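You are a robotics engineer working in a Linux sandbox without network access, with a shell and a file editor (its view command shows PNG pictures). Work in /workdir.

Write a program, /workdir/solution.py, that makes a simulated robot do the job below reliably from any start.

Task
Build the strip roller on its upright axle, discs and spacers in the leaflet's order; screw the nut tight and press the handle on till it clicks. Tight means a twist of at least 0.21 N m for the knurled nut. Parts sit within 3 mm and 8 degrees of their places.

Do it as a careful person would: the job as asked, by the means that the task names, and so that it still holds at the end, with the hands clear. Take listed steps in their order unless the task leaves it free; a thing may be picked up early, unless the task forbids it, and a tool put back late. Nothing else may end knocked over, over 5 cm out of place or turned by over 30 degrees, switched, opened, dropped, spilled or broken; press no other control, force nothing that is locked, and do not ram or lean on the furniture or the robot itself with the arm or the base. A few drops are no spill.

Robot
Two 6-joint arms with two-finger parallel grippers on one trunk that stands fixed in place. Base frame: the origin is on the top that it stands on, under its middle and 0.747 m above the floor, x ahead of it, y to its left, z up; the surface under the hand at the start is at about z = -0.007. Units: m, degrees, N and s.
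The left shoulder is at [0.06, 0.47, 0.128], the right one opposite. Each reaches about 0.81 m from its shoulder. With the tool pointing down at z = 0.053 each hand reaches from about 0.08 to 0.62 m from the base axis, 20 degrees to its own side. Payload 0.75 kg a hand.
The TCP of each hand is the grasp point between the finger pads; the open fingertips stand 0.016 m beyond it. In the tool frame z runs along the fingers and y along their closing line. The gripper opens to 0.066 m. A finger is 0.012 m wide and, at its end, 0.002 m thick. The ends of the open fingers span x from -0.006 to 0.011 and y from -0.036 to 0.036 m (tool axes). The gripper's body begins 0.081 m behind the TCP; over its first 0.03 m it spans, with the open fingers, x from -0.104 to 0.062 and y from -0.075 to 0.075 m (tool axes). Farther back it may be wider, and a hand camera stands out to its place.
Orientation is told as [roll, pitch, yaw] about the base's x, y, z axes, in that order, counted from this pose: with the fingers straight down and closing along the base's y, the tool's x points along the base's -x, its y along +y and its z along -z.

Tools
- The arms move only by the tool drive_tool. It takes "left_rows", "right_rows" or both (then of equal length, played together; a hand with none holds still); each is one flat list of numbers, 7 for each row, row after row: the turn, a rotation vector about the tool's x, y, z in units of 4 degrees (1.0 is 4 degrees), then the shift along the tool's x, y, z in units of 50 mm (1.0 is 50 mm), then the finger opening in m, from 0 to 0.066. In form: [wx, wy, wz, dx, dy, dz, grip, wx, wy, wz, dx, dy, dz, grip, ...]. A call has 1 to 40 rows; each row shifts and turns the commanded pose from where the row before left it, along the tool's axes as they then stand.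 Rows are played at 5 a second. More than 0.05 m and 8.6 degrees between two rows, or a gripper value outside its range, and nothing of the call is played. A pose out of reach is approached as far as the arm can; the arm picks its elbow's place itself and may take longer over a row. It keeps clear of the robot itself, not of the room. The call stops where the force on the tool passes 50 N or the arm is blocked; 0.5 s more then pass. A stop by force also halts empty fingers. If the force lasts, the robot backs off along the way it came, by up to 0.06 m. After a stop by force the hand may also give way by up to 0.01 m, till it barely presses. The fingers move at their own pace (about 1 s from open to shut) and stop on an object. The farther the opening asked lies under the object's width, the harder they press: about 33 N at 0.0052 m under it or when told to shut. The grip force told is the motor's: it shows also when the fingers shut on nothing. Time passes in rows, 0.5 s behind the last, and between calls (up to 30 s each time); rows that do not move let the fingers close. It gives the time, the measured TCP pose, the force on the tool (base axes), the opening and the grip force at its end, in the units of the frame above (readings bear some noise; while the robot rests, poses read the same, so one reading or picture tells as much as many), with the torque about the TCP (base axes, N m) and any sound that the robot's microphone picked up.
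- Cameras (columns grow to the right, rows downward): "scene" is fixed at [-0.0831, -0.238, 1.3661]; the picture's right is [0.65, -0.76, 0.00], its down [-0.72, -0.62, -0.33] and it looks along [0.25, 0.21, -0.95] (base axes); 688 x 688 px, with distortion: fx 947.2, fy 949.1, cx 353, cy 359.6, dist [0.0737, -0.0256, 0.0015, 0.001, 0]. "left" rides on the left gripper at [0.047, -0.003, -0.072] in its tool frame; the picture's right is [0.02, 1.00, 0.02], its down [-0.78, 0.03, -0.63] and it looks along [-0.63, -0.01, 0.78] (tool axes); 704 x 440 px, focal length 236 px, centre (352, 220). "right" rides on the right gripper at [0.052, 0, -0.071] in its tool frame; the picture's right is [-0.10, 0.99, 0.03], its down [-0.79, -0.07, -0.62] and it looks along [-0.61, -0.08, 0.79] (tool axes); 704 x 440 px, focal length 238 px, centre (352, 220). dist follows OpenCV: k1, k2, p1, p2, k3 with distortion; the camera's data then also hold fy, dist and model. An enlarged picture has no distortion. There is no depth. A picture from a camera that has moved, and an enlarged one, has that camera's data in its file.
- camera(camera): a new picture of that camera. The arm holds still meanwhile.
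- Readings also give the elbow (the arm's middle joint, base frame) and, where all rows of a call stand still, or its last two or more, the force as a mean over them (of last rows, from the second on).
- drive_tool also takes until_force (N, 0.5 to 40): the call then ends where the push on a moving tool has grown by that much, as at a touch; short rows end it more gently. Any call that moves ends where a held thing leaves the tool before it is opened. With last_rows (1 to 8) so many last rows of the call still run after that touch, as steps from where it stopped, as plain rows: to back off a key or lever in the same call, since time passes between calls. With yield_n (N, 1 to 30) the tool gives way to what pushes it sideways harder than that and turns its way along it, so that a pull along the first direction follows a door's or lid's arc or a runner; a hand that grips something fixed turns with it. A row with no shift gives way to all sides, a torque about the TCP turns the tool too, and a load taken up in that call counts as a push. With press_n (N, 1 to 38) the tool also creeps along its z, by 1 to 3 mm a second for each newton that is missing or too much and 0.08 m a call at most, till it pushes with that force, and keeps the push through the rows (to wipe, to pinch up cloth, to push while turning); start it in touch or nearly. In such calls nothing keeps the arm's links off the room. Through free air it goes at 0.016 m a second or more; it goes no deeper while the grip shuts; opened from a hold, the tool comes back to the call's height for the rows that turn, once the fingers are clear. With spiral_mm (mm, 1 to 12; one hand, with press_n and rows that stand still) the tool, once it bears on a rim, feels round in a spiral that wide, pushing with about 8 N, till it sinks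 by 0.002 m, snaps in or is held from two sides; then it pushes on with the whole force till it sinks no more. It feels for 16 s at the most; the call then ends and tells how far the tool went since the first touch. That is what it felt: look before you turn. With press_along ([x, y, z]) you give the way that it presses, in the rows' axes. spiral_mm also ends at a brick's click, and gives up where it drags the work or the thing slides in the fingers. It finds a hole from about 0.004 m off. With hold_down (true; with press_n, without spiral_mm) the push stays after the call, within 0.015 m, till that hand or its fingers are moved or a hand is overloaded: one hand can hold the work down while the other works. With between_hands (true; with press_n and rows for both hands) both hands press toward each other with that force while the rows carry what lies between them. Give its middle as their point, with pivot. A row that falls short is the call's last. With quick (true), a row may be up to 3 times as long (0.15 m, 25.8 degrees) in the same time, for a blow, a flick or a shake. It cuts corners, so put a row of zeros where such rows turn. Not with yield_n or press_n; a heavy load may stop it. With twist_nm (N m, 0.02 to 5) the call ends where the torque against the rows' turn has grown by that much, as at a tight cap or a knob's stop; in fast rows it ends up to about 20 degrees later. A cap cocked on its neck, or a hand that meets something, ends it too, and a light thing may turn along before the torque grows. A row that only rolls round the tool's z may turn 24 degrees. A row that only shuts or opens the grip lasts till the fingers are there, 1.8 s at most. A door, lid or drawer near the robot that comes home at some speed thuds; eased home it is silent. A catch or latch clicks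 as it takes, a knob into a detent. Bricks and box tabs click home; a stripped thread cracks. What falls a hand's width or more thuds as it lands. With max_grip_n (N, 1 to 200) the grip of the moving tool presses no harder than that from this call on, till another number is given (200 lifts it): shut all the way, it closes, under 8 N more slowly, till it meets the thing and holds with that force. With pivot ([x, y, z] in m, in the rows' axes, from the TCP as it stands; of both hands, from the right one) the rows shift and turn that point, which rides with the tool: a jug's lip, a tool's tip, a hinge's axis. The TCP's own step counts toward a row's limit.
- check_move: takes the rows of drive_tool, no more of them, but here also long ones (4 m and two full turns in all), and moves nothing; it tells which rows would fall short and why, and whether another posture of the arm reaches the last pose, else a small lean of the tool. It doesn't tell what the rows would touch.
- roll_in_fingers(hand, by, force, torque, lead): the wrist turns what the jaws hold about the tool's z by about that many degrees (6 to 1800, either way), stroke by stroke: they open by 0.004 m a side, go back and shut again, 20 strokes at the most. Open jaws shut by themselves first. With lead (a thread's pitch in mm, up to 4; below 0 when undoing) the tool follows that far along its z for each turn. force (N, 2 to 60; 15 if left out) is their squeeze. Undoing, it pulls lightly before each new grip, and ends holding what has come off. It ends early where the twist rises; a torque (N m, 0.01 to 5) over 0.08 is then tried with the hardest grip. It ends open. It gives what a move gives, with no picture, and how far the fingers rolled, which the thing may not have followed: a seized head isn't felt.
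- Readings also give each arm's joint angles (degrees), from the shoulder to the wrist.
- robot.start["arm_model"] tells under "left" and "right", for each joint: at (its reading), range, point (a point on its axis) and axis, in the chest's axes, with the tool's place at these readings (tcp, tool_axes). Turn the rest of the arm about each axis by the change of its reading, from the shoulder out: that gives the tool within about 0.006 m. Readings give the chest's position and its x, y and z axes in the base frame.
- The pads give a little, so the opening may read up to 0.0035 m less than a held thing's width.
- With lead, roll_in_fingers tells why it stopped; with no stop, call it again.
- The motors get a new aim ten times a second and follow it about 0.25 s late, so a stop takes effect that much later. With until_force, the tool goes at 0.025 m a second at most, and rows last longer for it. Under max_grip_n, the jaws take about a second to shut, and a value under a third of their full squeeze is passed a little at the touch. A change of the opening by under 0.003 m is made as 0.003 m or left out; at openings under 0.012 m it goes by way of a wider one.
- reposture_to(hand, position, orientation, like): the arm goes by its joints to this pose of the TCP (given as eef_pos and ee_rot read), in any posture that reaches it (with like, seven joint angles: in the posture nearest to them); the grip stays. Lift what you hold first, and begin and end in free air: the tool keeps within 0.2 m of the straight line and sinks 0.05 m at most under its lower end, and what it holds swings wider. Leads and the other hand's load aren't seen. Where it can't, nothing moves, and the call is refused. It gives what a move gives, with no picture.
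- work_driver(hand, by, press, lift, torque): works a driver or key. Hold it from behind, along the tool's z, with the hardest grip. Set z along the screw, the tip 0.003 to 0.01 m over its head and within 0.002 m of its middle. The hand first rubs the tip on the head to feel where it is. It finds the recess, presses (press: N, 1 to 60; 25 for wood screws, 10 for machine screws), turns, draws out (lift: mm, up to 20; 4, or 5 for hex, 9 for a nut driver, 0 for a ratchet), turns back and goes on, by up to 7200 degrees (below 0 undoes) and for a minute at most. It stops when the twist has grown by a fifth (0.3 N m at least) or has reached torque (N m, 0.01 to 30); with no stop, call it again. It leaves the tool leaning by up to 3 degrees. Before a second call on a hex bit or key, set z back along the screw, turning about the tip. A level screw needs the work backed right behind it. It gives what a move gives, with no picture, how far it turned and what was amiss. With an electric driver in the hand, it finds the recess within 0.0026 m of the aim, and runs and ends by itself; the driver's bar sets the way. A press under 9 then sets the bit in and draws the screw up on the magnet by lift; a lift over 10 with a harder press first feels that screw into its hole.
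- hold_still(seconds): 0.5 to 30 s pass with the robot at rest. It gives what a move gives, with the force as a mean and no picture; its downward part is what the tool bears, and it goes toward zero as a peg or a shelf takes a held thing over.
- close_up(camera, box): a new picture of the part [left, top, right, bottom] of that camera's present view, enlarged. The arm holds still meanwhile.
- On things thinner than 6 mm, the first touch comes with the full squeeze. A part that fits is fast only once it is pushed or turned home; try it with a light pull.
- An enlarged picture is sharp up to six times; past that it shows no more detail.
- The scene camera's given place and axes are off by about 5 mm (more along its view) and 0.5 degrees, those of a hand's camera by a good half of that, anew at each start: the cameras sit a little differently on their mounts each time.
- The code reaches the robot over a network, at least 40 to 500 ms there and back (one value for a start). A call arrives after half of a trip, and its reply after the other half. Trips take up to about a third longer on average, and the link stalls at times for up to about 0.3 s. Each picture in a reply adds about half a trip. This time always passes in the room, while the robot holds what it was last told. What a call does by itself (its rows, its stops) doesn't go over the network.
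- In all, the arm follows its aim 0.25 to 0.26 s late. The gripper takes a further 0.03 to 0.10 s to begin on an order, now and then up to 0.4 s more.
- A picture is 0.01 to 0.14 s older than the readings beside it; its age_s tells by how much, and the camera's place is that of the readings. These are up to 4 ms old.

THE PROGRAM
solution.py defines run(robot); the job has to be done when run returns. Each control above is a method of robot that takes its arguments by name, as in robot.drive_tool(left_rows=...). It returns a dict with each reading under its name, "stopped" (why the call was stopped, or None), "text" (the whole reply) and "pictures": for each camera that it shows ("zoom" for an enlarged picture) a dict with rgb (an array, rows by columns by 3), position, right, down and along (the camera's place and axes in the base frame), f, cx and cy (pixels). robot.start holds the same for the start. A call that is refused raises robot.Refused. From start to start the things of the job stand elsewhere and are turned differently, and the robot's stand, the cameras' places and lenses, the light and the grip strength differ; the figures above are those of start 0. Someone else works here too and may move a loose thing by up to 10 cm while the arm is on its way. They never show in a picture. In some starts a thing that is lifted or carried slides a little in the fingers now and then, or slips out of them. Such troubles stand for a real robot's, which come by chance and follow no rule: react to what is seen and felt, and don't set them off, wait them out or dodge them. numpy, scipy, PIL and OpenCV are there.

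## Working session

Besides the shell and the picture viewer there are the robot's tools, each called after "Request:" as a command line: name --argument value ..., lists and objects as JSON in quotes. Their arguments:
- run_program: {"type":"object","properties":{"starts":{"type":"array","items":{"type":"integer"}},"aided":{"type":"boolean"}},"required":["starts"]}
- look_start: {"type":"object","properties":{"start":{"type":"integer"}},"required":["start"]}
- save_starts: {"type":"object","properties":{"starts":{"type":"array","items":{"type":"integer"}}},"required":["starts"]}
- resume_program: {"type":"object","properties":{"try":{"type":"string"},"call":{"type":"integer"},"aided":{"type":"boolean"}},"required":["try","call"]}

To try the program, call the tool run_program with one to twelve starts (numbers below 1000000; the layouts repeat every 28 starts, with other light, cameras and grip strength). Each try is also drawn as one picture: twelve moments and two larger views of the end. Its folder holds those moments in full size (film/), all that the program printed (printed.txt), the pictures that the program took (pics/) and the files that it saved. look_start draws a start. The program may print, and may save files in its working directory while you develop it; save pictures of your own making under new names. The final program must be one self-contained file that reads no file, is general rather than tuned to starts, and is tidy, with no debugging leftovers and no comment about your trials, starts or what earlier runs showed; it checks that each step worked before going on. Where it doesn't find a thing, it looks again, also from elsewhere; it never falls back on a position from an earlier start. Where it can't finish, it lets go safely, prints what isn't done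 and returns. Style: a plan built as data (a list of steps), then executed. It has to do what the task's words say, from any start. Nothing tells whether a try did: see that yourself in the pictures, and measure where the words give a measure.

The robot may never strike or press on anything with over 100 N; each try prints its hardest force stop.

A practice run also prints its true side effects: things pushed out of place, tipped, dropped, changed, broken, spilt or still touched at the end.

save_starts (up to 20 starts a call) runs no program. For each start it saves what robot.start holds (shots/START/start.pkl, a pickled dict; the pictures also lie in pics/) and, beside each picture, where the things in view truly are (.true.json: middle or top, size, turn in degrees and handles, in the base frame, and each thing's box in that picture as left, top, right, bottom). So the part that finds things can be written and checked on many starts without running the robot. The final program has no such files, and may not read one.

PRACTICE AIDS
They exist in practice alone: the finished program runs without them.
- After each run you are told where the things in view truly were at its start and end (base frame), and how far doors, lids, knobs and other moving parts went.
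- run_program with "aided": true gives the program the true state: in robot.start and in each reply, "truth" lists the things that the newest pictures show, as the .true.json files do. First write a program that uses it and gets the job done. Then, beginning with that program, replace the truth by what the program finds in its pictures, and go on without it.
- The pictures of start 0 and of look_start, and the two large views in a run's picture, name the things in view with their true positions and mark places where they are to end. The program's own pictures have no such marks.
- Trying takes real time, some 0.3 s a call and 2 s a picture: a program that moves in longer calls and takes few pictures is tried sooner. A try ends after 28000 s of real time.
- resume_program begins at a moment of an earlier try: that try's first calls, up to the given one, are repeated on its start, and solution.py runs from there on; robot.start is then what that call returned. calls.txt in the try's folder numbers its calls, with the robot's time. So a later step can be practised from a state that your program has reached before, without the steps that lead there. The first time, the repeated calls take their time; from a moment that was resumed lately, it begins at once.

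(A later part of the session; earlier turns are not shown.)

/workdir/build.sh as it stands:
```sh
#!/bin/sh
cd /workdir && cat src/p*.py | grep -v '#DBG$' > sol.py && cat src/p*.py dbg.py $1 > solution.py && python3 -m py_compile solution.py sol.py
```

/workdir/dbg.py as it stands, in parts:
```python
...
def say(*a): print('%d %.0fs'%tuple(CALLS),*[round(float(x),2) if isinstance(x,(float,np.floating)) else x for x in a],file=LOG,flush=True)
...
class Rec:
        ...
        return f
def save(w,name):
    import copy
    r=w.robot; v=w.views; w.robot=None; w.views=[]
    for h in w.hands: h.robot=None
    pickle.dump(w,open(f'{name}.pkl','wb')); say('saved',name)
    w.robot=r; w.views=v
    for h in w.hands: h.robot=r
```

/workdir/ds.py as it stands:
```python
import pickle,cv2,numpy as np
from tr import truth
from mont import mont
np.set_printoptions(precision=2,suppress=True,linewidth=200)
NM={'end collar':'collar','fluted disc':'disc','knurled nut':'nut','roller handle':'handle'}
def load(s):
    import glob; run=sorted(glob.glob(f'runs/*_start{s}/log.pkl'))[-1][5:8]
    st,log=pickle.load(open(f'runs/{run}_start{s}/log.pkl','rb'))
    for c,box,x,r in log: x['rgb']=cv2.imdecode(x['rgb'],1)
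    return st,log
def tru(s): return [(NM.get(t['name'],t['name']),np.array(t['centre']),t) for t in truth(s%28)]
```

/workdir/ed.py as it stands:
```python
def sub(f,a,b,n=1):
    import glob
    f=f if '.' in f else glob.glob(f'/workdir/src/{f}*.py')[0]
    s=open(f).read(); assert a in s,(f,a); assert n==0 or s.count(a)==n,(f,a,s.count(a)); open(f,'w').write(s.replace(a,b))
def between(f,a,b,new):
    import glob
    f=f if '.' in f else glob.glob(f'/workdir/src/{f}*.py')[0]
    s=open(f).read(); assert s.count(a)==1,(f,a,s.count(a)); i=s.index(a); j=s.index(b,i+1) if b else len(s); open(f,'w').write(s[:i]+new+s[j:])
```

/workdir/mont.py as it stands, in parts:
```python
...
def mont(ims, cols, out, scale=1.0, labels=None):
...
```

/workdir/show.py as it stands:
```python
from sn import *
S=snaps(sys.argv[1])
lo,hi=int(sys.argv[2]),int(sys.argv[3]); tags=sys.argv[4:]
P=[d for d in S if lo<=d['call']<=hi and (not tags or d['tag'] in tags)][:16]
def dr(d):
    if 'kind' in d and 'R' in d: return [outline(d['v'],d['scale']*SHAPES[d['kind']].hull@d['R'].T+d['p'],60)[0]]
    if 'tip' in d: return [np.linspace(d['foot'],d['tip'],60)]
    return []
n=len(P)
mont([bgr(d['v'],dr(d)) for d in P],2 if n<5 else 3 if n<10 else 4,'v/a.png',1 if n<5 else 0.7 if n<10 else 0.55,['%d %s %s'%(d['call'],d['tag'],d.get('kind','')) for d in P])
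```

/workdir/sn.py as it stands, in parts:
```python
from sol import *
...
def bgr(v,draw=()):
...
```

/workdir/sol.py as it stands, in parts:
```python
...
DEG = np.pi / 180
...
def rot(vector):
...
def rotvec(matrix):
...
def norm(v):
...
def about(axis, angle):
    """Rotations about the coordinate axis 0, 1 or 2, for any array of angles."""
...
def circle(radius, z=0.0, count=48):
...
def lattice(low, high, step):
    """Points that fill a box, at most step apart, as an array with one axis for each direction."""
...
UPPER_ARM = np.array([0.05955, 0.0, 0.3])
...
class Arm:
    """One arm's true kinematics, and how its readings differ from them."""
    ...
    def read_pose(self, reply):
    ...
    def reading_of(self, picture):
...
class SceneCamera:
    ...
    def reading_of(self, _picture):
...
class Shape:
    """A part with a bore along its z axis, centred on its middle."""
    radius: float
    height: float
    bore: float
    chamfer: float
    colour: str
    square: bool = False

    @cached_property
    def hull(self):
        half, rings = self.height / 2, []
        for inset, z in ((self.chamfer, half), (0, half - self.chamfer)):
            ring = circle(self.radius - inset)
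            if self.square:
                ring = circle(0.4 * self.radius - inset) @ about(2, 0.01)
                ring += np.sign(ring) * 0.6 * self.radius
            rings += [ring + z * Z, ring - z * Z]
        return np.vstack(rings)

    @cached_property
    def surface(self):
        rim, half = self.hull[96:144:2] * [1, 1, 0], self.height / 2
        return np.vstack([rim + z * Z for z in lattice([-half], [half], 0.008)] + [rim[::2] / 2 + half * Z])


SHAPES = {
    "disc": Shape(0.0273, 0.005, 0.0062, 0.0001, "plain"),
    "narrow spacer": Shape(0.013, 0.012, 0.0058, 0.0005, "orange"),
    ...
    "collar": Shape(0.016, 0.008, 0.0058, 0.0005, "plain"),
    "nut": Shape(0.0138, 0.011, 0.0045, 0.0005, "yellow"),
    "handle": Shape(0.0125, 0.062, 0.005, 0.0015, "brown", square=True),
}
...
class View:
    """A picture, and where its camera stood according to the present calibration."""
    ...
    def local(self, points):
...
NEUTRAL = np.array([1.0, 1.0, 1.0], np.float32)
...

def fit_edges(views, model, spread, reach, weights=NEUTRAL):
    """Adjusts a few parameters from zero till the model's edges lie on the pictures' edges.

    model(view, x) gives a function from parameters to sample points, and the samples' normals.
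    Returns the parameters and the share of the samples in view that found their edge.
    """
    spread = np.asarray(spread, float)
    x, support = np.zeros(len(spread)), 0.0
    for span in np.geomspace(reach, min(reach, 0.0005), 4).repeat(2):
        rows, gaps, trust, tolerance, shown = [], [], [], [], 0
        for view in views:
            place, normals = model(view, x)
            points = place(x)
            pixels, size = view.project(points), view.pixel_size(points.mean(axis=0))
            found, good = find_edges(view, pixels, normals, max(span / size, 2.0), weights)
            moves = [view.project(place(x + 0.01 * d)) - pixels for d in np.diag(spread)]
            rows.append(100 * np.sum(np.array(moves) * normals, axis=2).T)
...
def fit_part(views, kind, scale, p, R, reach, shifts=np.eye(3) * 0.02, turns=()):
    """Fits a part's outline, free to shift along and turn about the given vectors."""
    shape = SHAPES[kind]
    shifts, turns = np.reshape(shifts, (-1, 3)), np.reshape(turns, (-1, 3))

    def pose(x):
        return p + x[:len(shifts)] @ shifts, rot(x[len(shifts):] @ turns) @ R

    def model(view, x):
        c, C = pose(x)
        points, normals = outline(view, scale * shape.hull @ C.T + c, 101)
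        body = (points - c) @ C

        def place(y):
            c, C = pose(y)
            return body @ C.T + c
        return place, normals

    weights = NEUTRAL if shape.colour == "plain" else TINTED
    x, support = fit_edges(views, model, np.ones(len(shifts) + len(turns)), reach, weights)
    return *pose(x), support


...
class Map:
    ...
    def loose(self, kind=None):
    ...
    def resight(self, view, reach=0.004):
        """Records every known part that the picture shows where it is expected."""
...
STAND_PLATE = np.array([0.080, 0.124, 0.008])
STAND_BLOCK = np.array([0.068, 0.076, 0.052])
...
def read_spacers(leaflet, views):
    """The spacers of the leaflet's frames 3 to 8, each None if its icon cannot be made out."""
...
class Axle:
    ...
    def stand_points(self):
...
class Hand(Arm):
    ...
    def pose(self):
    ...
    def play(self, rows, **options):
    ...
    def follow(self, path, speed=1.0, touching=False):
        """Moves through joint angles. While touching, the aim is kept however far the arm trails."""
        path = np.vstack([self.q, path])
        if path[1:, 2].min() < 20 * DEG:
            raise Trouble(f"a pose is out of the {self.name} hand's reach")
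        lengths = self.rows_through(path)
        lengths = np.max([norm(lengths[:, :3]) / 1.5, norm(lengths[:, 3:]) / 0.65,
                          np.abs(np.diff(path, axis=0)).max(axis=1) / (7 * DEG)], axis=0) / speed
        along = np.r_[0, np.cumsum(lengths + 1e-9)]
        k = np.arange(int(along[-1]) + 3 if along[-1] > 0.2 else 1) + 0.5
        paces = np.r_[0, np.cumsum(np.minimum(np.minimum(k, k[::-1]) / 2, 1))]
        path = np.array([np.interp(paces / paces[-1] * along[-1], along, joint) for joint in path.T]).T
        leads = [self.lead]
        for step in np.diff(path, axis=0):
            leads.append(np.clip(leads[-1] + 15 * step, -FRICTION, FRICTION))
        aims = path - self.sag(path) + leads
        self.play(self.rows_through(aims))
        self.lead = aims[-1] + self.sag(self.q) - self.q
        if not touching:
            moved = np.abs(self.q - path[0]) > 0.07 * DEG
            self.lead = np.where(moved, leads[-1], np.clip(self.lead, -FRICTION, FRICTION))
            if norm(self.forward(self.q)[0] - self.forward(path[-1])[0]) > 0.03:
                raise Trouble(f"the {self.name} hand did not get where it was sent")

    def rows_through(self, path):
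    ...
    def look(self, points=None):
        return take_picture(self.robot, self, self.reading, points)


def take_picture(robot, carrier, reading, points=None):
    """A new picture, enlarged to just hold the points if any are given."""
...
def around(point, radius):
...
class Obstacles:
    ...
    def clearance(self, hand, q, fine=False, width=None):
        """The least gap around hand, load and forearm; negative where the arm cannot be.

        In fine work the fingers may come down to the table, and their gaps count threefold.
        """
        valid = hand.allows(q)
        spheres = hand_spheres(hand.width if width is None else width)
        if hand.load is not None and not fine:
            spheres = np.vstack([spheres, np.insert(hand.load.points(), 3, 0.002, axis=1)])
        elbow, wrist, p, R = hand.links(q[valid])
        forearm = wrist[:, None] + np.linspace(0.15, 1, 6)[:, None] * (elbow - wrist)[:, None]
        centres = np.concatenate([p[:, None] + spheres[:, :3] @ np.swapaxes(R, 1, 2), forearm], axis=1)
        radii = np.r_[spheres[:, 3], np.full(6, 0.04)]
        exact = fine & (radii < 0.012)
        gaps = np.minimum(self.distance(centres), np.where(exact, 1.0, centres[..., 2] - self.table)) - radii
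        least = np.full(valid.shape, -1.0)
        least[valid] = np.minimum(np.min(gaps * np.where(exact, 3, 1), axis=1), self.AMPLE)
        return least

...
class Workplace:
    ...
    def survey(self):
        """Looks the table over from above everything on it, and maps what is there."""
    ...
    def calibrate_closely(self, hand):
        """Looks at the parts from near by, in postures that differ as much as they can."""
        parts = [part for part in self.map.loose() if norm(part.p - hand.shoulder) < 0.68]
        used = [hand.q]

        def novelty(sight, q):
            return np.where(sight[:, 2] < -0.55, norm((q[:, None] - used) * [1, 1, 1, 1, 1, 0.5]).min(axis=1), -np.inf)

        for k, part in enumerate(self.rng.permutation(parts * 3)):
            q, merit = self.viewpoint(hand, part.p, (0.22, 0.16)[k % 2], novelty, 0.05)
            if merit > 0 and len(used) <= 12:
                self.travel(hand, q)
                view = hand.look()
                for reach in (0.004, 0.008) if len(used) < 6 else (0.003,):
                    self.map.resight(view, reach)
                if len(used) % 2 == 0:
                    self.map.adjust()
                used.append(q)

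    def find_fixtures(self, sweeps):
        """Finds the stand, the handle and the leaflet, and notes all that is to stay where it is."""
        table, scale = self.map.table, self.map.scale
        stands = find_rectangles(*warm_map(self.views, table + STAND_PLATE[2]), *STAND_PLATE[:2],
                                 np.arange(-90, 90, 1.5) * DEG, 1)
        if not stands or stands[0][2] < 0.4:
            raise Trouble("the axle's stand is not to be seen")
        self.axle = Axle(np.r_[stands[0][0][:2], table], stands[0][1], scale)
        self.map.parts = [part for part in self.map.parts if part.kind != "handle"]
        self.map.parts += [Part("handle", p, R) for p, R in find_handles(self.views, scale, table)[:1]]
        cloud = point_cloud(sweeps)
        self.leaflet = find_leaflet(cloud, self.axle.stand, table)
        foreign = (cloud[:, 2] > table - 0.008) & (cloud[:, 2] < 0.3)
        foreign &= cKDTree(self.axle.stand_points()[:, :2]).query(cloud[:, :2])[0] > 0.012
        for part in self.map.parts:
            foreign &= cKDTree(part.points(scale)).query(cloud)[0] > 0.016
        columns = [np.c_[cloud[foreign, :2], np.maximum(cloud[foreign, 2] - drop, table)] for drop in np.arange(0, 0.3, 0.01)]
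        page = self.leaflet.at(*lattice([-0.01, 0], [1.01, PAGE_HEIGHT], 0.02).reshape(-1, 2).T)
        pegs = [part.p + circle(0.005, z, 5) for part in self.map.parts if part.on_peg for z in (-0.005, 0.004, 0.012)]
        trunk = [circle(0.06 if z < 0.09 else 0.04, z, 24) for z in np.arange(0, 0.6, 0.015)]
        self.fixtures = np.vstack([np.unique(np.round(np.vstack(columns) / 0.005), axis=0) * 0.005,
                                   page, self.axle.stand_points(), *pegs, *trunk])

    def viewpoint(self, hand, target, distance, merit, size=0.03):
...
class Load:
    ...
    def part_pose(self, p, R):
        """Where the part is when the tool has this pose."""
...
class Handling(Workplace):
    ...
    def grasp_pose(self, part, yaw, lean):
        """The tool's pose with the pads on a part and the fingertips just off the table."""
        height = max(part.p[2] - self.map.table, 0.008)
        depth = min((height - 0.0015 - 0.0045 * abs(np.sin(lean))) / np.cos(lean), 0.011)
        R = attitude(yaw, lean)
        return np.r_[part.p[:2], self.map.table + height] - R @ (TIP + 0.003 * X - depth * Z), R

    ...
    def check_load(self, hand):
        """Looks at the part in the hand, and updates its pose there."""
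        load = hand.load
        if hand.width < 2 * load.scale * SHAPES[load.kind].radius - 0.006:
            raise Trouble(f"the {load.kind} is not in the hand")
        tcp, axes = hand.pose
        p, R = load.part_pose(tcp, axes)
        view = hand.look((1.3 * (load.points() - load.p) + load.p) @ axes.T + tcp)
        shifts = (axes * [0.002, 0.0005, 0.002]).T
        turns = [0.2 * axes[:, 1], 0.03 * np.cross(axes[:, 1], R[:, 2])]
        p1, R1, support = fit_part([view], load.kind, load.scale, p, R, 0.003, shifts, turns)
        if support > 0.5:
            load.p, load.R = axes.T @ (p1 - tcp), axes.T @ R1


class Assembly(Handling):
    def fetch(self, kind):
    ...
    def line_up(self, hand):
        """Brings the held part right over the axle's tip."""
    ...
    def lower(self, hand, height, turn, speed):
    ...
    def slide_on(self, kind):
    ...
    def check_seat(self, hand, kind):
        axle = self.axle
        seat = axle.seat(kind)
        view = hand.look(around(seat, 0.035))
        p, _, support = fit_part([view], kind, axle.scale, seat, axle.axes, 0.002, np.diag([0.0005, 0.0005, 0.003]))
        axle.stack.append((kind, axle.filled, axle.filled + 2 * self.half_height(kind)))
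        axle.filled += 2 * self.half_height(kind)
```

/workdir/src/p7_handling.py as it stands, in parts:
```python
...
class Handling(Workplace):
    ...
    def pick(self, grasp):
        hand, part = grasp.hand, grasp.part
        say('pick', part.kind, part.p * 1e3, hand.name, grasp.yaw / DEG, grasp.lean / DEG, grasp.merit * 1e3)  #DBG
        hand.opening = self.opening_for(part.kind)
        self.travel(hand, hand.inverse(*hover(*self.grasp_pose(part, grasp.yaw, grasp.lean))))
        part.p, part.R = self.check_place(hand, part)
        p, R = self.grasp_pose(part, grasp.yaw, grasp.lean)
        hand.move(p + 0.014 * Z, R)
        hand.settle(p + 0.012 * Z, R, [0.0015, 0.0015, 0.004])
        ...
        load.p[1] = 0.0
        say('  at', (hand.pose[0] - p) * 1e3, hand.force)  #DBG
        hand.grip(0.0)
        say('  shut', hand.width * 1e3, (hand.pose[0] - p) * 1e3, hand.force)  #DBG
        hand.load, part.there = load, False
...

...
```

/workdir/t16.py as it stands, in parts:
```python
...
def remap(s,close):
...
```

```bash
cd /workdir && cat > t15.py <<'EOF'
from sn import *
from ds import load
for s in (31,35):
    st,log=load(s)
    for n in('left','right'):
        a=Arm(n,st); D=[]
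        for m,box,x,r in log:
            if m==n and r and n+'_eef_pos' in r:
                p,R=a.read_pose(r); u=a.reading_of(x)
                D.append(np.r_[(u[:3]-p)*1e3,rotvec(rot(u[3:])@R.T)/DEG])
        print(s,n,np.mean(D,0),np.std(D,0))
print(np.array(D)[:14]); print(r.keys())
EOF
python3 t15.py; cat x1.py | head -40
```

```text
31 left [ 0.04  0.19 -0.   -0.02 -0.02  0.03] [0.28 0.16 0.15 0.08 0.07 0.06]
31 right [ 0.1   0.16 -0.1  -0.04  0.07  0.01] [0.29 0.3  0.18 0.07 0.07 0.06]
35 left [ 0.23  0.05 -0.09 -0.1  -0.03  0.06] [0.19 0.28 0.17 0.05 0.04 0.07]
35 right [-0.15 -0.08 -0.07 -0.    0.03  0.01] [0.18 0.22 0.22 0.06 0.06 0.04]
[[-0.04 -0.22  0.15 -0.05 -0.03 -0.04]
 [-0.11 -0.17  0.18 -0.05  0.01 -0.09]
 [-0.12  0.06  0.18  0.03  0.02 -0.06]
 [-0.1  -0.43  0.05 -0.08  0.02 -0.  ]
 [-0.35 -0.   -0.07 -0.05  0.06  0.07]
 [-0.35 -0.   -0.07 -0.05  0.06  0.07]
 [ 0.11 -0.39 -0.33 -0.04  0.1  -0.04]
 [-0.51  0.08  0.26  0.05  0.02  0.01]
 [-0.51  0.08  0.26  0.05  0.02  0.  ]
 [-0.03 -0.14  0.12 -0.02  0.09 -0.05]
 [-0.03 -0.28 -0.3  -0.02  0.04 -0.02]
 [-0.03 -0.28 -0.3  -0.02  0.04 -0.02]
 [-0.01  0.12  0.3   0.17  0.06  0.02]
 [-0.17  0.11 -0.15 -0.08  0.07  0.03]]
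dict_keys(['stopped', 'text', 'clock', 'left_eef_pos', 'left_ee_rot', 'left_contact_force', 'left_wrist_torque', 'left_width', 'left_grip_force', 'left_joint angles', 'left_elbow', 'right_eef_pos', 'right_ee_rot', 'right_contact_force', 'right_wrist_torque', 'right_width', 'right_grip_force', 'right_joint angles', 'right_elbow', "right joints allow a turn about the tool's z of", 'chest position', 'chest axes', 'truth', 'pictures'])

import pickle
def run(robot):
    st=robot.start; log=[]; mv=[]
    A={h:Arm(h,st) for h in('left','right')}; Q={}
    def rows(a,path):
        p,R=a.forward(path); Rt=np.swapaxes(R[:-1],1,2)
        return np.c_[rotvec(Rt@R[1:])/(4*DEG),(Rt@np.diff(p,axis=0)[...,None])[...,0]/0.05,np.full(len(Rt),OPEN)]
    def goq(h,q,still=0):
        a=A[h]; d=q-Q[h]; n=int(np.abs(d).sum()/0.085)+2
        s=(1-np.cos(np.linspace(0,np.pi,n+1)))/2; s=np.r_[s,[1]*still]
        R=rows(a,Q[h]+s[:,None]*d)
        for i in range(0,len(R),40): r=robot.drive_tool(**{h+'_rows':R[i:i+40].ravel().tolist()})
        Q[h]=q; mv.append((h,q,d,r)); return r
    def pose(h,az,rad,z,yaw,lean,side=0):
        s=A[h].side; a=-s*az*DEG
        p=np.r_[A[h].shoulder[:2],z]+rad*heading(a)
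        return A[h].inverse(p,about(2,a)@about(0,s*side*DEG)@about(1,-lean*DEG)@about(2,s*yaw*DEG)@DOWN)
    def shot(c,box,r):
        x=robot.close_up(camera=c,box=box)['pictures']['zoom'] if box else robot.camera(camera=c)['pictures'][c]
        x['rgb']=cv2.imencode('.png',x['rgb'])[1]; log.append((c,box,x,r))
    for h,a in A.items():
        p,R=a.read_pose(st); p[2]+=0.03; p[:2]+=0.1*(a.shoulder-p)[:2]; r=st
        r=robot.reposture_to(hand=h,position=p.tolist(),orientation=[0,0,0],like=r[h+'_joint angles']); Q[h]=a.inverse(p,DOWN)
    for h in A: r=goq(h,pose(h,-10,0.27,0.35,0,-8))
    for i in range(3):
        for j in range(3): shot('scene',[i*214,j*214,i*214+260,j*214+260],r)
    rng=np.random.default_rng(0)
    for h in A:
        P=[(az,0.27,0.35,0,-8) for az in range(-10,96,15)]+[(az,0.36,0.38,0,30) for az in range(86,-11,-12)]+[(30,.30,.35,-50,-5,-25),(70,.30,.35,70,0,25)]
        for k,p in enumerate(P):
            r=goq(h,pose(h,*p)); shot(h,None,r)
            if k%2: shot(h,[176,0,528,220],r)
        for k in range(14):
            while True:
                q=pose(h,rng.uniform(45,70),rng.uniform(.3,.66),rng.uniform(.35,.4),rng.uniform(-50,50),rng.uniform(0,60),rng.uniform(-20,20))
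                if np.all((q>A[h].limits[:,0]+.1)&(q<A[h].limits[:,1]-.1)) and q[4]>0.4 and q[2]>0.6: break
            goq(h,q)
            for j in range(3): goq(h,Q[h]+rng.normal(size=6)*DEG*1.0,still=3*(j==2))
            mv.append((h,Q[h],np.zeros(6),robot.hold_still(seconds=1+4*(k%2))))
```

```bash
cd /workdir
cat > t18.py <<'EOF'
from t16 import *
from ds import load
M,C,_=remap(35,1); st,log=load(35)
V=[View(C[m],x) for m,box,x,r in log if m!='scene' and not box]
def box(lo,hi):
    L=lattice(lo,hi,0.005); k=sum(np.isin(np.indices(L.shape[:3])[i],(0,L.shape[i]-1)).astype(int) for i in range(3)); return L[k>=2]
ims=[]
for n in('left','right'):
    a=C[n]; b=a.shoulder*[1,1,0]
    P=[box([-0.2,-0.115,M.table],[0.115,0.115,0.02])+b,circle(0.08,0.08)+b,circle(0.08,0.16)+b,circle(0.06,0.0),circle(0.06,0.08),circle(0.04,0.15),circle(0.04,0.3)]
    P+=[box(s*[-.5,-.5,0],s*[.5,.5,1])@about(2,0.05).T+[0.370,0.037,M.table] for s in(STAND_PLATE,STAND_BLOCK)]
    vs=[v for v in V if v.carrier is a]
    for k in(3,7): ims.append(bgr(vs[k],[p[vs[k].local(p)[:,2]>0.05] for p in P]))
mont(ims,2,'v/a.png',1)
EOF
python3 t18.py
```

```text
(no output)
```

View /workdir/v/a.png

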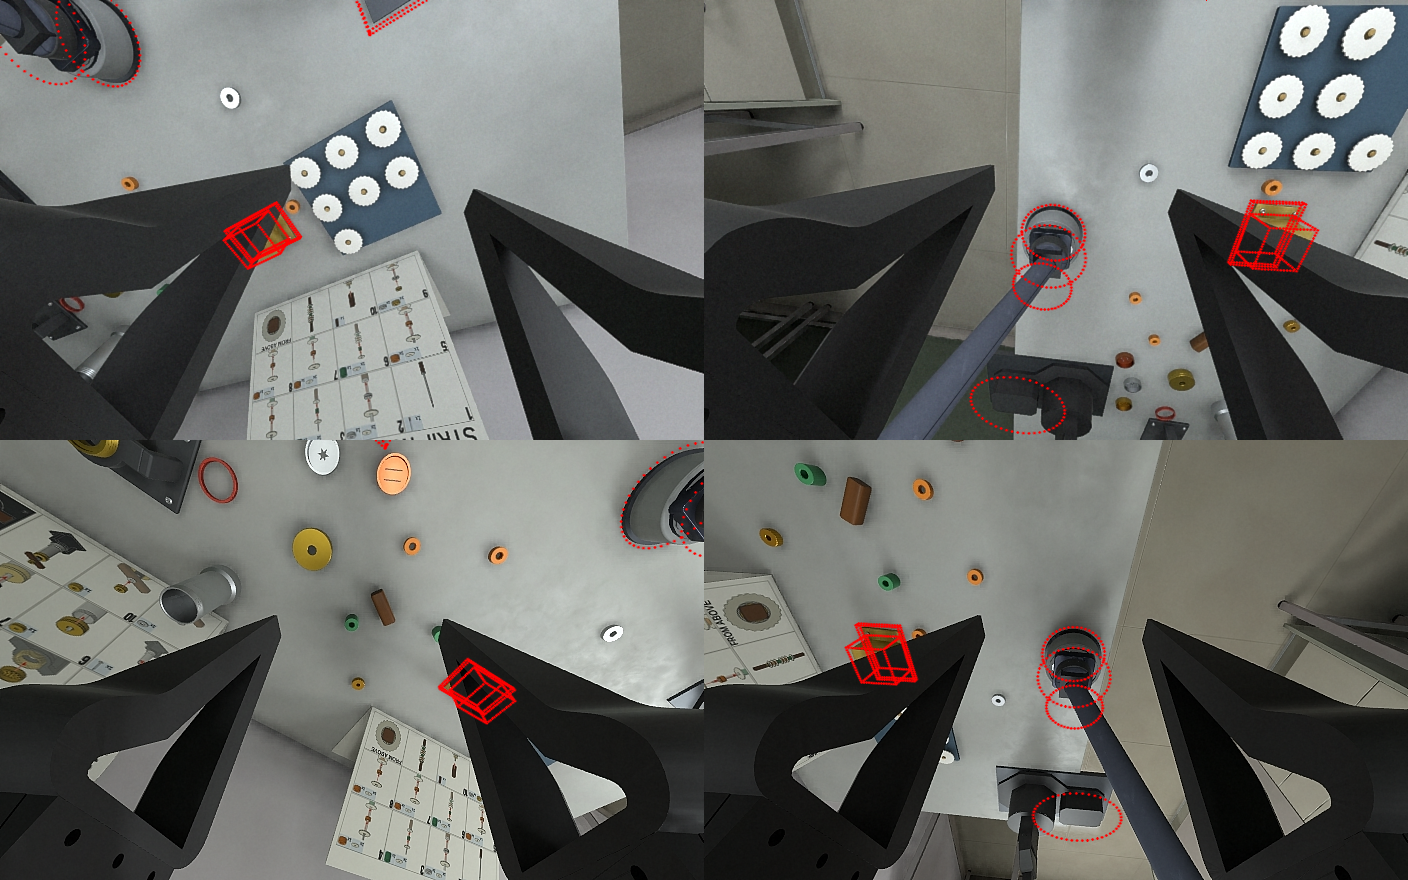

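```bash
cd /workdir && python3 - <<'EOF'
from ed import *
sub('p2','''    colour: str
    square: bool = False
''','''    colour: str
    ripple: float = 0.0
    square: bool = False
''')
sub('p2','0.0001, "plain"),','0.0001, "plain", ripple=0.0006),')
sub('p2','0.0005, "yellow"),','0.0005, "yellow", ripple=0.0001),')
sub('p2','"brown", square=True','"brown", ripple=0.0001, square=True')
sub('p2','def fit_edges(views, model, spread, reach, weights=NEUTRAL):','def fit_edges(views, model, spread, reach, weights=NEUTRAL, ripple=0.0):')
sub('p2','np.geomspace(reach, min(reach, 0.0005), 4).repeat(2)','np.maximum(np.geomspace(reach, 0.0005, 4), 0.0005 + 2.5 * ripple).repeat(2)')
sub('p2','len(turns)), reach, weights)','len(turns)), reach, weights, shape.ripple)')
sub('p5','''        return take_picture(self.robot, self, self.reading, points)
''','''        """A new picture. It also tells the hand's pose more exactly than a move's reply does."""
        view = take_picture(self.robot, self, self.reading, points)
        self.reading = view.reading
        return view
''')
sub('p5','''        least = np.full(valid.shape, -1.0)
''','''        upper = (elbow - hand.shoulder)[:, None]
        offsets = centres[:, :-6] - hand.shoulder
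        share = np.clip(np.sum(offsets * upper, axis=-1, keepdims=True) / norm(UPPER_ARM) ** 2, 0, 1)
        gaps[:, :-6] = np.minimum(gaps[:, :-6], norm(offsets - share * upper) - 0.05 - radii[:-6])
        least = np.full(valid.shape, -1.0)
''')
sub('p6','''        trunk = [circle(0.06 if z < 0.09 else 0.04, z, 24) for z in np.arange(0, 0.6, 0.015)]
''','')
sub('p6','page, self.axle.stand_points(), *pegs, *trunk])\n','''page, self.axle.stand_points(), *pegs, self.body_points()])

    def body_points(self):
        """Points on the camera's pole and on the arms' bases."""
        lean = self.scene.given[0] * [1, 1, 0] / self.scene.given[0][2]
        points = [circle(0.06 if z < 0.07 else 0.04, z, 24) + z * lean for z in np.arange(0, 0.6, 0.015)]
        for hand in self.hands:
            base = [lattice([-0.2, -0.11, 0.015], [0.11, 0.11, 0.015], 0.008).reshape(-1, 3)]
            base += [circle(0.08, z) for z in np.arange(0.03, 0.18, 0.015)]
            points.append(np.vstack(base) + hand.shoulder * [1, 1, 0])
        return np.vstack(points)
''')
sub('p7','''        tcp, axes = hand.pose
        p, R = load.part_pose(tcp, axes)
        view = hand.look((1.3 * (load.points() - load.p) + load.p) @ axes.T + tcp)
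''','''        tcp, axes = hand.pose
        view = hand.look((1.3 * (load.points() - load.p) + load.p) @ axes.T + tcp)
        tcp, axes = hand.pose
        p, R = load.part_pose(tcp, axes)
''')
sub('p7',"(hand.pose[0] - p) * 1e3, hand.force)  #DBG\n\n    def slide_on","(hand.pose[0] - p) * 1e3, hand.force, hand.lead / DEG)  #DBG\n\n    def slide_on")
between('dbg.py','def save(w,name):',None,'''class Pk(pickle.Pickler):
    def persistent_id(s,o):
        if isinstance(o,Rec): return 'robot'
        if isinstance(o,type) and globals().get(o.__name__) is o and o.__module__==__name__: return o.__name__
def save(w,name):
    v=w.views
    if name!='s0': w.views=[]
    else:
        for x in v: x.__dict__.pop('tones',None); x.__dict__.pop('fingers',None)
    with open(f'{name}.pkl','wb') as f: Pk(f).dump(w)
    say('saved',name); w.views=v
def restore(path,robot):
    class U(pickle.Unpickler):
        def persistent_load(s,i): return robot if i=='robot' else globals()[i]
    return U(open(path,'rb')).load()
''')
EOF
cat > x4.py <<'EOF'

def run(robot):
    robot=Rec(robot); w=Assembly(robot); t=time.time()
    try:
        w.survey(); say('parts',len(w.map.parts),time.time()-t); save(w,'s0')
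        for k in ['collar','disc']+[k for s in read_spacers(w.leaflet,w.views) for k in(s,'disc')]+['collar']:
            w.slide_on(k); save(w,'s%d'%len(w.axle.stack))
    except Exception: say(traceback.format_exc().split('\n')[-8:])
    say(time.time()-t)
EOF
./build.sh x4.py
```

```text
(no output)
```

Request:
run_program --starts '[35,33]' --aided true

```text
start 35: the program ran to its end; ended at 673 s after 358 calls; force stops 0; side effects: none; picture: runs/013_start35/film.png
truly, at the start (base frame, m): end collar middle [0.15, 0.129, -0.002], turned 24.0 degrees; fluted disc middle [0.3, 0.178, 0.014], turned -94.0 degrees; wide spacer middle [0.396, -0.256, 0.006], turned -82.0 degrees; fluted disc middle [0.297, 0.248, 0.014], turned 115.0 degrees; narrow spacer middle [0.346, 0.12, 0.0], turned -121.0 degrees; fluted disc middle [0.294, 0.32, 0.014], turned 80.0 degrees; narrow spacer middle [0.295, -0.016, 0.0], turned -162.0 degrees; fluted disc middle [0.371, 0.181, 0.014], turned -79.0 degrees; wide spacer middle [0.323, -0.115, 0.006], turned -171.0 degrees; fluted disc middle [0.37, 0.252, 0.014], turned -80.0 degrees; narrow spacer middle [0.177, -0.135, 0.0], turned -30.0 degrees; fluted disc middle [0.367, 0.32, 0.014], turned -71.0 degrees; narrow spacer middle [0.241, -0.251, 0.0], turned -13.0 degrees; fluted disc middle [0.446, 0.184, 0.014], turned 96.0 degrees; end collar middle [0.298, 0.057, -0.002], turned 5.0 degrees; knurled nut middle [0.502, -0.168, 0.0], turned -162.0 degrees
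truly, at the end (base frame, m): fluted disc middle [0.299, 0.186, 0.014], turned -93.0 degrees; wide spacer middle [0.396, -0.256, 0.006], turned -82.0 degrees; fluted disc middle [0.295, 0.256, 0.014], turned 116.0 degrees; narrow spacer middle [0.346, 0.12, 0.0], turned -121.0 degrees; fluted disc middle [0.291, 0.326, 0.014], turned 81.0 degrees; narrow spacer middle [0.37, 0.035, 0.128], turned 165.0 degrees; fluted disc middle [0.371, 0.19, 0.014], turned -78.0 degrees; wide spacer middle [0.37, 0.035, 0.09], turned -171.0 degrees; fluted disc middle [0.37, 0.035, 0.12], turned -5.0 degrees; fluted disc middle [0.37, 0.035, 0.077], turned -11.0 degrees; narrow spacer middle [0.241, -0.251, 0.0], turned -13.0 degrees; fluted disc middle [0.37, 0.036, 0.104], turned 144.0 degrees; end collar middle [0.298, 0.057, -0.002], turned 5.0 degrees; knurled nut middle [0.502, -0.168, 0.0], turned -162.0 degrees; roller handle middle [0.342, -0.228, 0.006], turned -120.0 degrees; peg board middle [0.367, 0.261, 0.007], turned -86.0 degrees

start 33: the program ran to its end; ended at 231 s after 119 calls; force stops 0; side effects: none; picture: runs/013_start33/film.png
truly, at the start (base frame, m): end collar middle [0.354, -0.325, -0.002], turned -87.0 degrees; fluted disc middle [0.253, 0.133, 0.014], turned 120.0 degrees; wide spacer middle [0.404, -0.112, 0.006], turned 77.0 degrees; fluted disc middle [0.239, 0.207, 0.014], turned -93.0 degrees; narrow spacer middle [0.059, -0.201, 0.0], turned 132.0 degrees; fluted disc middle [0.222, 0.279, 0.014], turned 108.0 degrees; narrow spacer middle [0.178, -0.018, 0.0], turned 143.0 degrees; fluted disc middle [0.329, 0.148, 0.014], turned 104.0 degrees; wide spacer middle [0.449, -0.108, 0.006], turned -119.0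 degrees; fluted disc middle [0.313, 0.223, 0.014], turned -62.0 degrees; narrow spacer middle [0.429, -0.02, 0.0], turned -150.0 degrees; fluted disc middle [0.299, 0.294, 0.014], turned -49.0 degrees; narrow spacer middle [0.527, -0.246, 0.0], turned -9.0 degrees; fluted disc middle [0.405, 0.166, 0.014], turned -79.0 degrees; end collar middle [0.48, -0.013, -0.002], turned 34.0 degrees; knurled nut middle [0.262, -0.186, -0.001], turned -140.0 degrees
truly, at the end (base frame, m): end collar middle [0.354, -0.325, -0.002], turned -87.0 degrees; fluted disc middle [0.253, 0.133, 0.014], turned 120.0 degrees; wide spacer middle [0.404, -0.112, 0.006], turned 77.0 degrees; fluted disc middle [0.239, 0.207, 0.014], turned -93.0 degrees; narrow spacer middle [0.059, -0.201, 0.0], turned 132.0 degrees; fluted disc middle [0.222, 0.279, 0.014], turned 108.0 degrees; narrow spacer middle [0.178, -0.018, 0.0], turned 143.0 degrees; fluted disc middle [0.329, 0.148, 0.014], turned 104.0 degrees; wide spacer middle [0.449, -0.108, 0.006], turned -119.0 degrees; fluted disc middle [0.313, 0.223, 0.014], turned -62.0 degrees; narrow spacer middle [0.429, -0.02, 0.0], turned -150.0 degrees; fluted disc middle [0.299, 0.294, 0.014], turned -49.0 degrees; narrow spacer middle [0.527, -0.246, 0.0], turned -9.0 degrees; fluted disc middle [0.405, 0.166, 0.014], turned -79.0 degrees; end collar middle [0.48, -0.013, -0.002], turned 34.0 degrees; knurled nut middle [0.262, -0.186, -0.001], turned -140.0 degrees
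```

```bash
cd /workdir; cat runs/013_start35/log.txt | cut -c1-400 | head -70; tail -n 12 runs/013_start35/log.txt runs/013_start33/log.txt | cut -c1-500
```

```text
117 233s calibrated left 13 [0.6 1.4 3.3] 0.92 -3.87
146 335s calibrated right 13 [0.6 1.5 3.3] 0.92 -4.25
146 335s parts 17 261.46
146 335s saved s0
146 335s pick collar [152.1 130.3  -0.6] right 50.0 40.0 18.21
148 356s   place [-0.8  0.1  0.3] 0.77
152 360s   place [ 0.  -0.6  0.1] 0.82
152 360s   at [-0.5  0.8  0.4] [-0.1  1.7  2.5]
153 362s   shut 28.5 [-0.4  0.5 -0.3] [-0.9 -0.6  3.5]
156 366s   load [-0.7  0.2 -0.6] [-0.2 -0.1  0.2] 0.96 28.5
162 373s   axle 0.82 [ 0.1  0.4 -0.2] [372.1  38.4 231.1] [ 0. -0.]
164 376s   load [ 0.1 -0.  -0. ] [ 0.1 -0.  -0.1] 0.98 28.5
168 382s   lower -6.0 [0.1 0.9 2.3] [ 7.5 13.3  3.3] [-0.3 -0.5  0.7  0.1 -0.2  0.1]
169 382s   load [-0.1 -0.   0.1] [ 0. -0. -0.] 0.94 28.5
170 387s   lower -110.77 [ 1.1 -0.1  7.9] [0.2 1.1 3.8] [-0.2  1.2  0.3  0.5  0.2 -0.5]
171 387s   load [-0.   0.   0.1] [ 0. -0. -0.] 0.83 28.5
174 391s   seat [-0.6 -1.1  1.4] 0.77
174 391s saved s1
174 391s pick disc [368.3 323.3  14.5] left 250.0 35.0 17.5
177 402s   place [ 0.2  0.2 -0. ] 0.96
188 413s   place [ 1.2 -1.4 -0.2] 0.93
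188 413s   at [ 0.7 -0.8  1.4] [-2.  -2.3 18.6]
189 415s   shut 49.6 [0.5 0.4 1.3] [-0.4 -1.  18.9]
192 420s   load [ 0.7 -0.1 -1.3] [ 0.2  2.9 -0.2] 0.94 49.6
196 431s   axle 0.79 [ 0.9 -0.2 -0.1] [373.   38.3 231.1] [0.2 0.1]
198 433s   load [ 0.3  0.2 -0.6] [ 0.6  0.5 -0.5] 0.92 49.6
202 438s   lower -6.0 [-1.7 -1.8  2.7] [ 0.9 -0.9  4.5] [-0.   0.6  0.5  0.2 -0.   0.2]
203 438s   load [ 0.2  0.1 -0.3] [ 0.2  0.  -0.2] 0.9 49.6
204 443s   lower -102.19 [-0.2 -0.5  2. ] [ 0.1 -0.5  3.4] [ 0.4  0.6  0.5 -0.1 -0.2 -0.3]
205 443s   load [-0.4 -0.1  0.4] [-0.7 -0.   0.5] 0.84 49.6
208 446s   seat [ 0.5 -0.   0.2] 0.88
208 446s saved s2
208 446s pick wide spacer [ 325.9 -112.2    6.7] left 310.0 35.0 19.65
210 449s   place [-0.5  0.6  0.9] 1.0
214 454s   place [-0.1  0.4 -0.4] 0.99
214 454s   at [ 0.9  0.3 -0.6] [ 2.  -1.7  3.4]
215 456s   shut 23.2 [ 1.8  1.1 -0.6] [-0.9  3.1  3.8]
218 461s   load [ 0.4 -0.4  0. ] [ 0.2  0.1 -0.2] 1.0 23.2
222 469s   axle 0.71 [-0.6  0.1 -0.3] [372.4  38.3 230.7] [ 0. -0.]
224 471s   load [ 0.  0. -0.] [ 0.   0.2 -0. ] 1.0 23.2
226 474s   lower -6.0 [0.6 1.1 0.4] [ 6.7 -8.8  2.5] [-0.3 -0.1 -0.  -0.2  0.2  0.2]
227 474s   load [-0.  -0.   0.1] [-0.1 -0.3  0.1] 1.0 23.2
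228 479s   lower -109.96 [0.  1.8 3.4] [ 1.9 -0.5  3.7] [ 0.3  1.2 -0.2 -0.6  0.4  0.6]
229 479s   load [ 0.   0.  -0.1] [ 0.1  0.3 -0.1] 0.89 23.2
232 482s   seat [-0.7  1.6  2.2] 0.9
232 482s saved s3
232 482s pick disc [447.1 187.7  14.5] left 260.0 35.0 18.09
234 487s   place [ 1.8  2.9 -0. ] 0.94
246 501s   place [ 1.3 -1.1 -0.2] 0.95
246 501s   at [ 0.5 -0.9  1.3] [-7.   2.8  9.3]
247 503s   shut 49.3 [ 0.9 -0.3  1.2] [-4.5  0.3 10.5]
250 507s   load [ 1.1 -0.2 -1. ] [ 0.3  2.7 -0.2] 0.98 49.3
254 516s   axle 0.78 [-0.1  0.2  0.5] [372.3  38.6 231.2] [0.  0.1]
256 518s   load [ 0.4  0.3 -0.6] [ 0.6  0.1 -0.5] 0.89 49.3
258 522s   lower -6.0 [-0.1 -0.3 -1.4] [ 5.5 -7.4  3.6] [-0.2 -0.1  0.1 -0.1  0.3  0. ]
259 522s   load [ 0. -0.  0.] [ 0. -0. -0.] 0.96 49.3
260 526s   lower -103.19 [-0.7  0.3  2.2] [ 1.  -0.9  3.7] [ 0.4  0.9  0.  -0.3  0.2  0.3]
261 526s   load [-0.3 -0.   0.4] [-0.2 -0.1  0.2] 0.88 49.3
264 530s   seat [ 0.7 -0.4  0.8] 0.87
264 530s saved s4
264 530s pick narrow spacer [ 180.3 -132.7    1.2] left 310.0 35.0 19.5
266 534s   place [-0.3  1.   0.9] 1.0
271 540s   place [-0.3 -0.  -0.3] 1.0
271 540s   at [ 0.1 -0.1 -0.3] [-1.2 13.2  1.3]
272 542s   shut 22.9 [-1.5 -0.1 -0.4] [-1.6 10.8  2.3]
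275 546s   load [-0.1 -0.3  0.4] [-0.3 -0.4  0.2] 0.99 22.9
279 555s   axle 0.76 [-0.5  0.2 -0.4] [371.8  38.8 230.7] [0.  0.1]
281 557s   load [ 0.1 -0.  -0.1] [ 0.3  0.1 -0.2] 1.0 22.9
283 561s   lower -6.0 [ 0.  -0.1  0.4] [  7.7 -10.4   3.3] [-0.2 -0.4  0.3 -0.3  0.  -0.2]
284 561s   load [ 0.  0. -0.] [ 0.  0. -0.] 0.99 22.9
==> runs/013_start35/log.txt <==
343 649s   axle 0.77 [ 0.2 -0.3  0.4] [372.2  38.5 230.4] [-0.   0.1]
345 651s   load [0. 0. 0.] [ 0.1 -0.1 -0.1] 1.0 22.9
350 657s   lower -6.0 [-1.  -1.4  2.2] [ 0.9 -4.   3.3] [ 0.4  0.5  0.7  0.1 -0.2 -0.1]
351 657s   load [ 0.   0.  -0.1] [ 0.1  0.1 -0.1] 0.99 22.9
352 662s   lower -107.07 [-1.2 -0.4  5.7] [1.9 0.  4.2] [-0.1  1.1  0.4  0.1 -0.3 -0.4]
353 662s   load [-0.  -0.   0.1] [-0.   0.1  0. ] 0.88 22.9
356 666s   seat [-0.7  1.5  2.5] 0.89
356 666s saved s7
356 666s pick disc [298.5 251.3  14.5] left 90.0 30.0 17.63
358 673s   place [-0.2 -1.6 -0.1] 0.52
358 673s ['    ~~~~~~~~~^^^^^^^', '  File "solution.py", line 1434, in pick', '    part.p, part.R = self.check_place(hand, part)', '                     ~~~~~~~~~~~~~~~~^^^^^^^^^^^^', '  File "solution.py", line 1426, in check_place', '    raise Trouble(f"the {part.kind} is no longer where it was")', '<run_path>.Trouble: the disc is no longer where it was', '']
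358 673s 643.97

==> runs/013_start33/log.txt <==
118 226s calibrated left 13 [0.6 1.4 4.8] 0.98 -4.29
119 231s ['    ~~~~~~~~~~~^^^^^^^^^', '  File "solution.py", line 1190, in travel', '    hand.follow(self.obstacles().route(hand, goal), speed=0.7 if hand.load else 1.0)', '                ~~~~~~~~~~~~~~~~~~~~~~^^^^^^^^^^^^', '  File "solution.py", line 1158, in route', '    raise Trouble(f"there is no free way for the {hand.name} hand")', '<run_path>.Trouble: there is no free way for the right hand', '']
119 231s 184.99
```

```bash
cd /workdir
python3 - <<'EOF'
from ed import *
sub('p7','''        height = max(part.p[2] - self.map.table, 0.008)
''','''        floor = part.p[2] - 0.009 if part.on_peg else self.map.table
        height = max(part.p[2] - floor, 0.008)
''')
sub('p7','self.map.table + height] - R','floor + height] - R')
sub('p7','np.diag([0.0005, 0.0005, 0.003]))','np.diag([0.00005, 0.00005, 0.003]))')
sub('p6','''                if len(used) % 2 == 0:
''','''                if len(used) % 2 == 0:
                    self.map.resight(hand.look(around(part.p, 0.04)))
''')
sub('p5','''        self.play(self.rows_through(aims))
''','''        before = self.force, self.torque  #DBG
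        self.play(self.rows_through(aims))
        moved(self.name, path, aims, self.q, before, (self.force, self.torque), touching, self.errors.copy())  #DBG
''')
sub('p5','moved = np.abs','gone = np.abs'); sub('p5','np.where(moved,','np.where(gone,')
EOF
cat >> dbg.py <<'EOF'
def moved(*a):
    with open('moves.pkl','ab') as f: pickle.dump(a,f)
def oops(w):
    say('EXC',' | '.join(l.strip() for l in traceback.format_exc().split('\n') if not set(l)<=set(' ~^'))[-700:]); save(w,'exc')
EOF
cat > x5.py <<'EOF'

def run(robot):
    robot=Rec(robot); w=restore('/workdir/runs/013_start35/s7.pkl',robot); t=time.time(); robot.start=pickle.load(open('/workdir/runs/013_start35/start.pkl','rb')); pickle.dump(robot.start,open('start.pkl','wb'))
    try:
        for p in w.map.loose('disc'): p.p+=[-0.001,0.008,0]
        for k in ['disc','wide spacer','disc','narrow spacer','disc','narrow spacer','disc','collar']:
            w.slide_on(k); save(w,'s%d'%len(w.axle.stack))
        hand=w.fetch('nut'); w.turn=w.line_up(hand); save(w,'nut')
        for h in (0,-0.003,-0.006,-0.01,-0.015,-0.02,-0.025,-0.03):
            w.lower(hand,h,w.turn,0.1); w.check_load(hand)
            if hand.force[2]>9: break
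    except Exception: oops(w)
    say(time.time()-t)
EOF
./build.sh x5.py
```

```text
(no output)
```

Request:
resume_program --try "013_start35" --call 356 --aided true

```text
start 35: the program ran to its end; ended at 1060 s after 244 calls; force stops 0; side effects: sr nut is still touched; picture: runs/014_start35/film.png
truly, at the start (base frame, m): end collar middle [0.15, 0.129, -0.002], turned 24.0 degrees; fluted disc middle [0.3, 0.178, 0.014], turned -94.0 degrees; wide spacer middle [0.396, -0.256, 0.006], turned -82.0 degrees; fluted disc middle [0.297, 0.248, 0.014], turned 115.0 degrees; narrow spacer middle [0.346, 0.12, 0.0], turned -121.0 degrees; fluted disc middle [0.294, 0.32, 0.014], turned 80.0 degrees; narrow spacer middle [0.295, -0.016, 0.0], turned -162.0 degrees; fluted disc middle [0.371, 0.181, 0.014], turned -79.0 degrees; wide spacer middle [0.323, -0.115, 0.006], turned -171.0 degrees; fluted disc middle [0.37, 0.252, 0.014], turned -80.0 degrees; narrow spacer middle [0.177, -0.135, 0.0], turned -30.0 degrees; fluted disc middle [0.367, 0.32, 0.014], turned -71.0 degrees; narrow spacer middle [0.241, -0.251, 0.0], turned -13.0 degrees; fluted disc middle [0.446, 0.184, 0.014], turned 96.0 degrees; end collar middle [0.298, 0.057, -0.002], turned 5.0 degrees; knurled nut middle [0.502, -0.168, 0.0], turned -162.0 degrees
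truly, at the end (base frame, m): end collar middle [0.371, 0.036, 0.071], turned 30.0 degrees; fluted disc middle [0.373, 0.036, 0.194], turned -54.0 degrees; wide spacer middle [0.372, 0.035, 0.149], turned -143.0 degrees; fluted disc middle [0.372, 0.035, 0.162], turned -15.0 degrees; narrow spacer middle [0.373, 0.036, 0.186], turned -59.0 degrees; fluted disc middle [0.373, 0.036, 0.178], turned -159.0 degrees; narrow spacer middle [0.371, 0.035, 0.127], turned 169.0 degrees; fluted disc middle [0.371, 0.035, 0.135], turned -121.0 degrees; wide spacer middle [0.371, 0.035, 0.091], turned -170.0 degrees; fluted disc middle [0.371, 0.035, 0.12], turned -4.0 degrees; fluted disc middle [0.371, 0.035, 0.077], turned -10.0 degrees; narrow spacer middle [0.372, 0.036, 0.17], turned 118.0 degrees; fluted disc middle [0.371, 0.036, 0.104], turned 145.0 degrees; end collar middle [0.373, 0.036, 0.2], turned -66.0 degrees; knurled nut middle [0.373, 0.036, 0.216], turned 134.0 degrees; roller handle middle [0.342, -0.228, 0.006], turned -120.0 degrees
```

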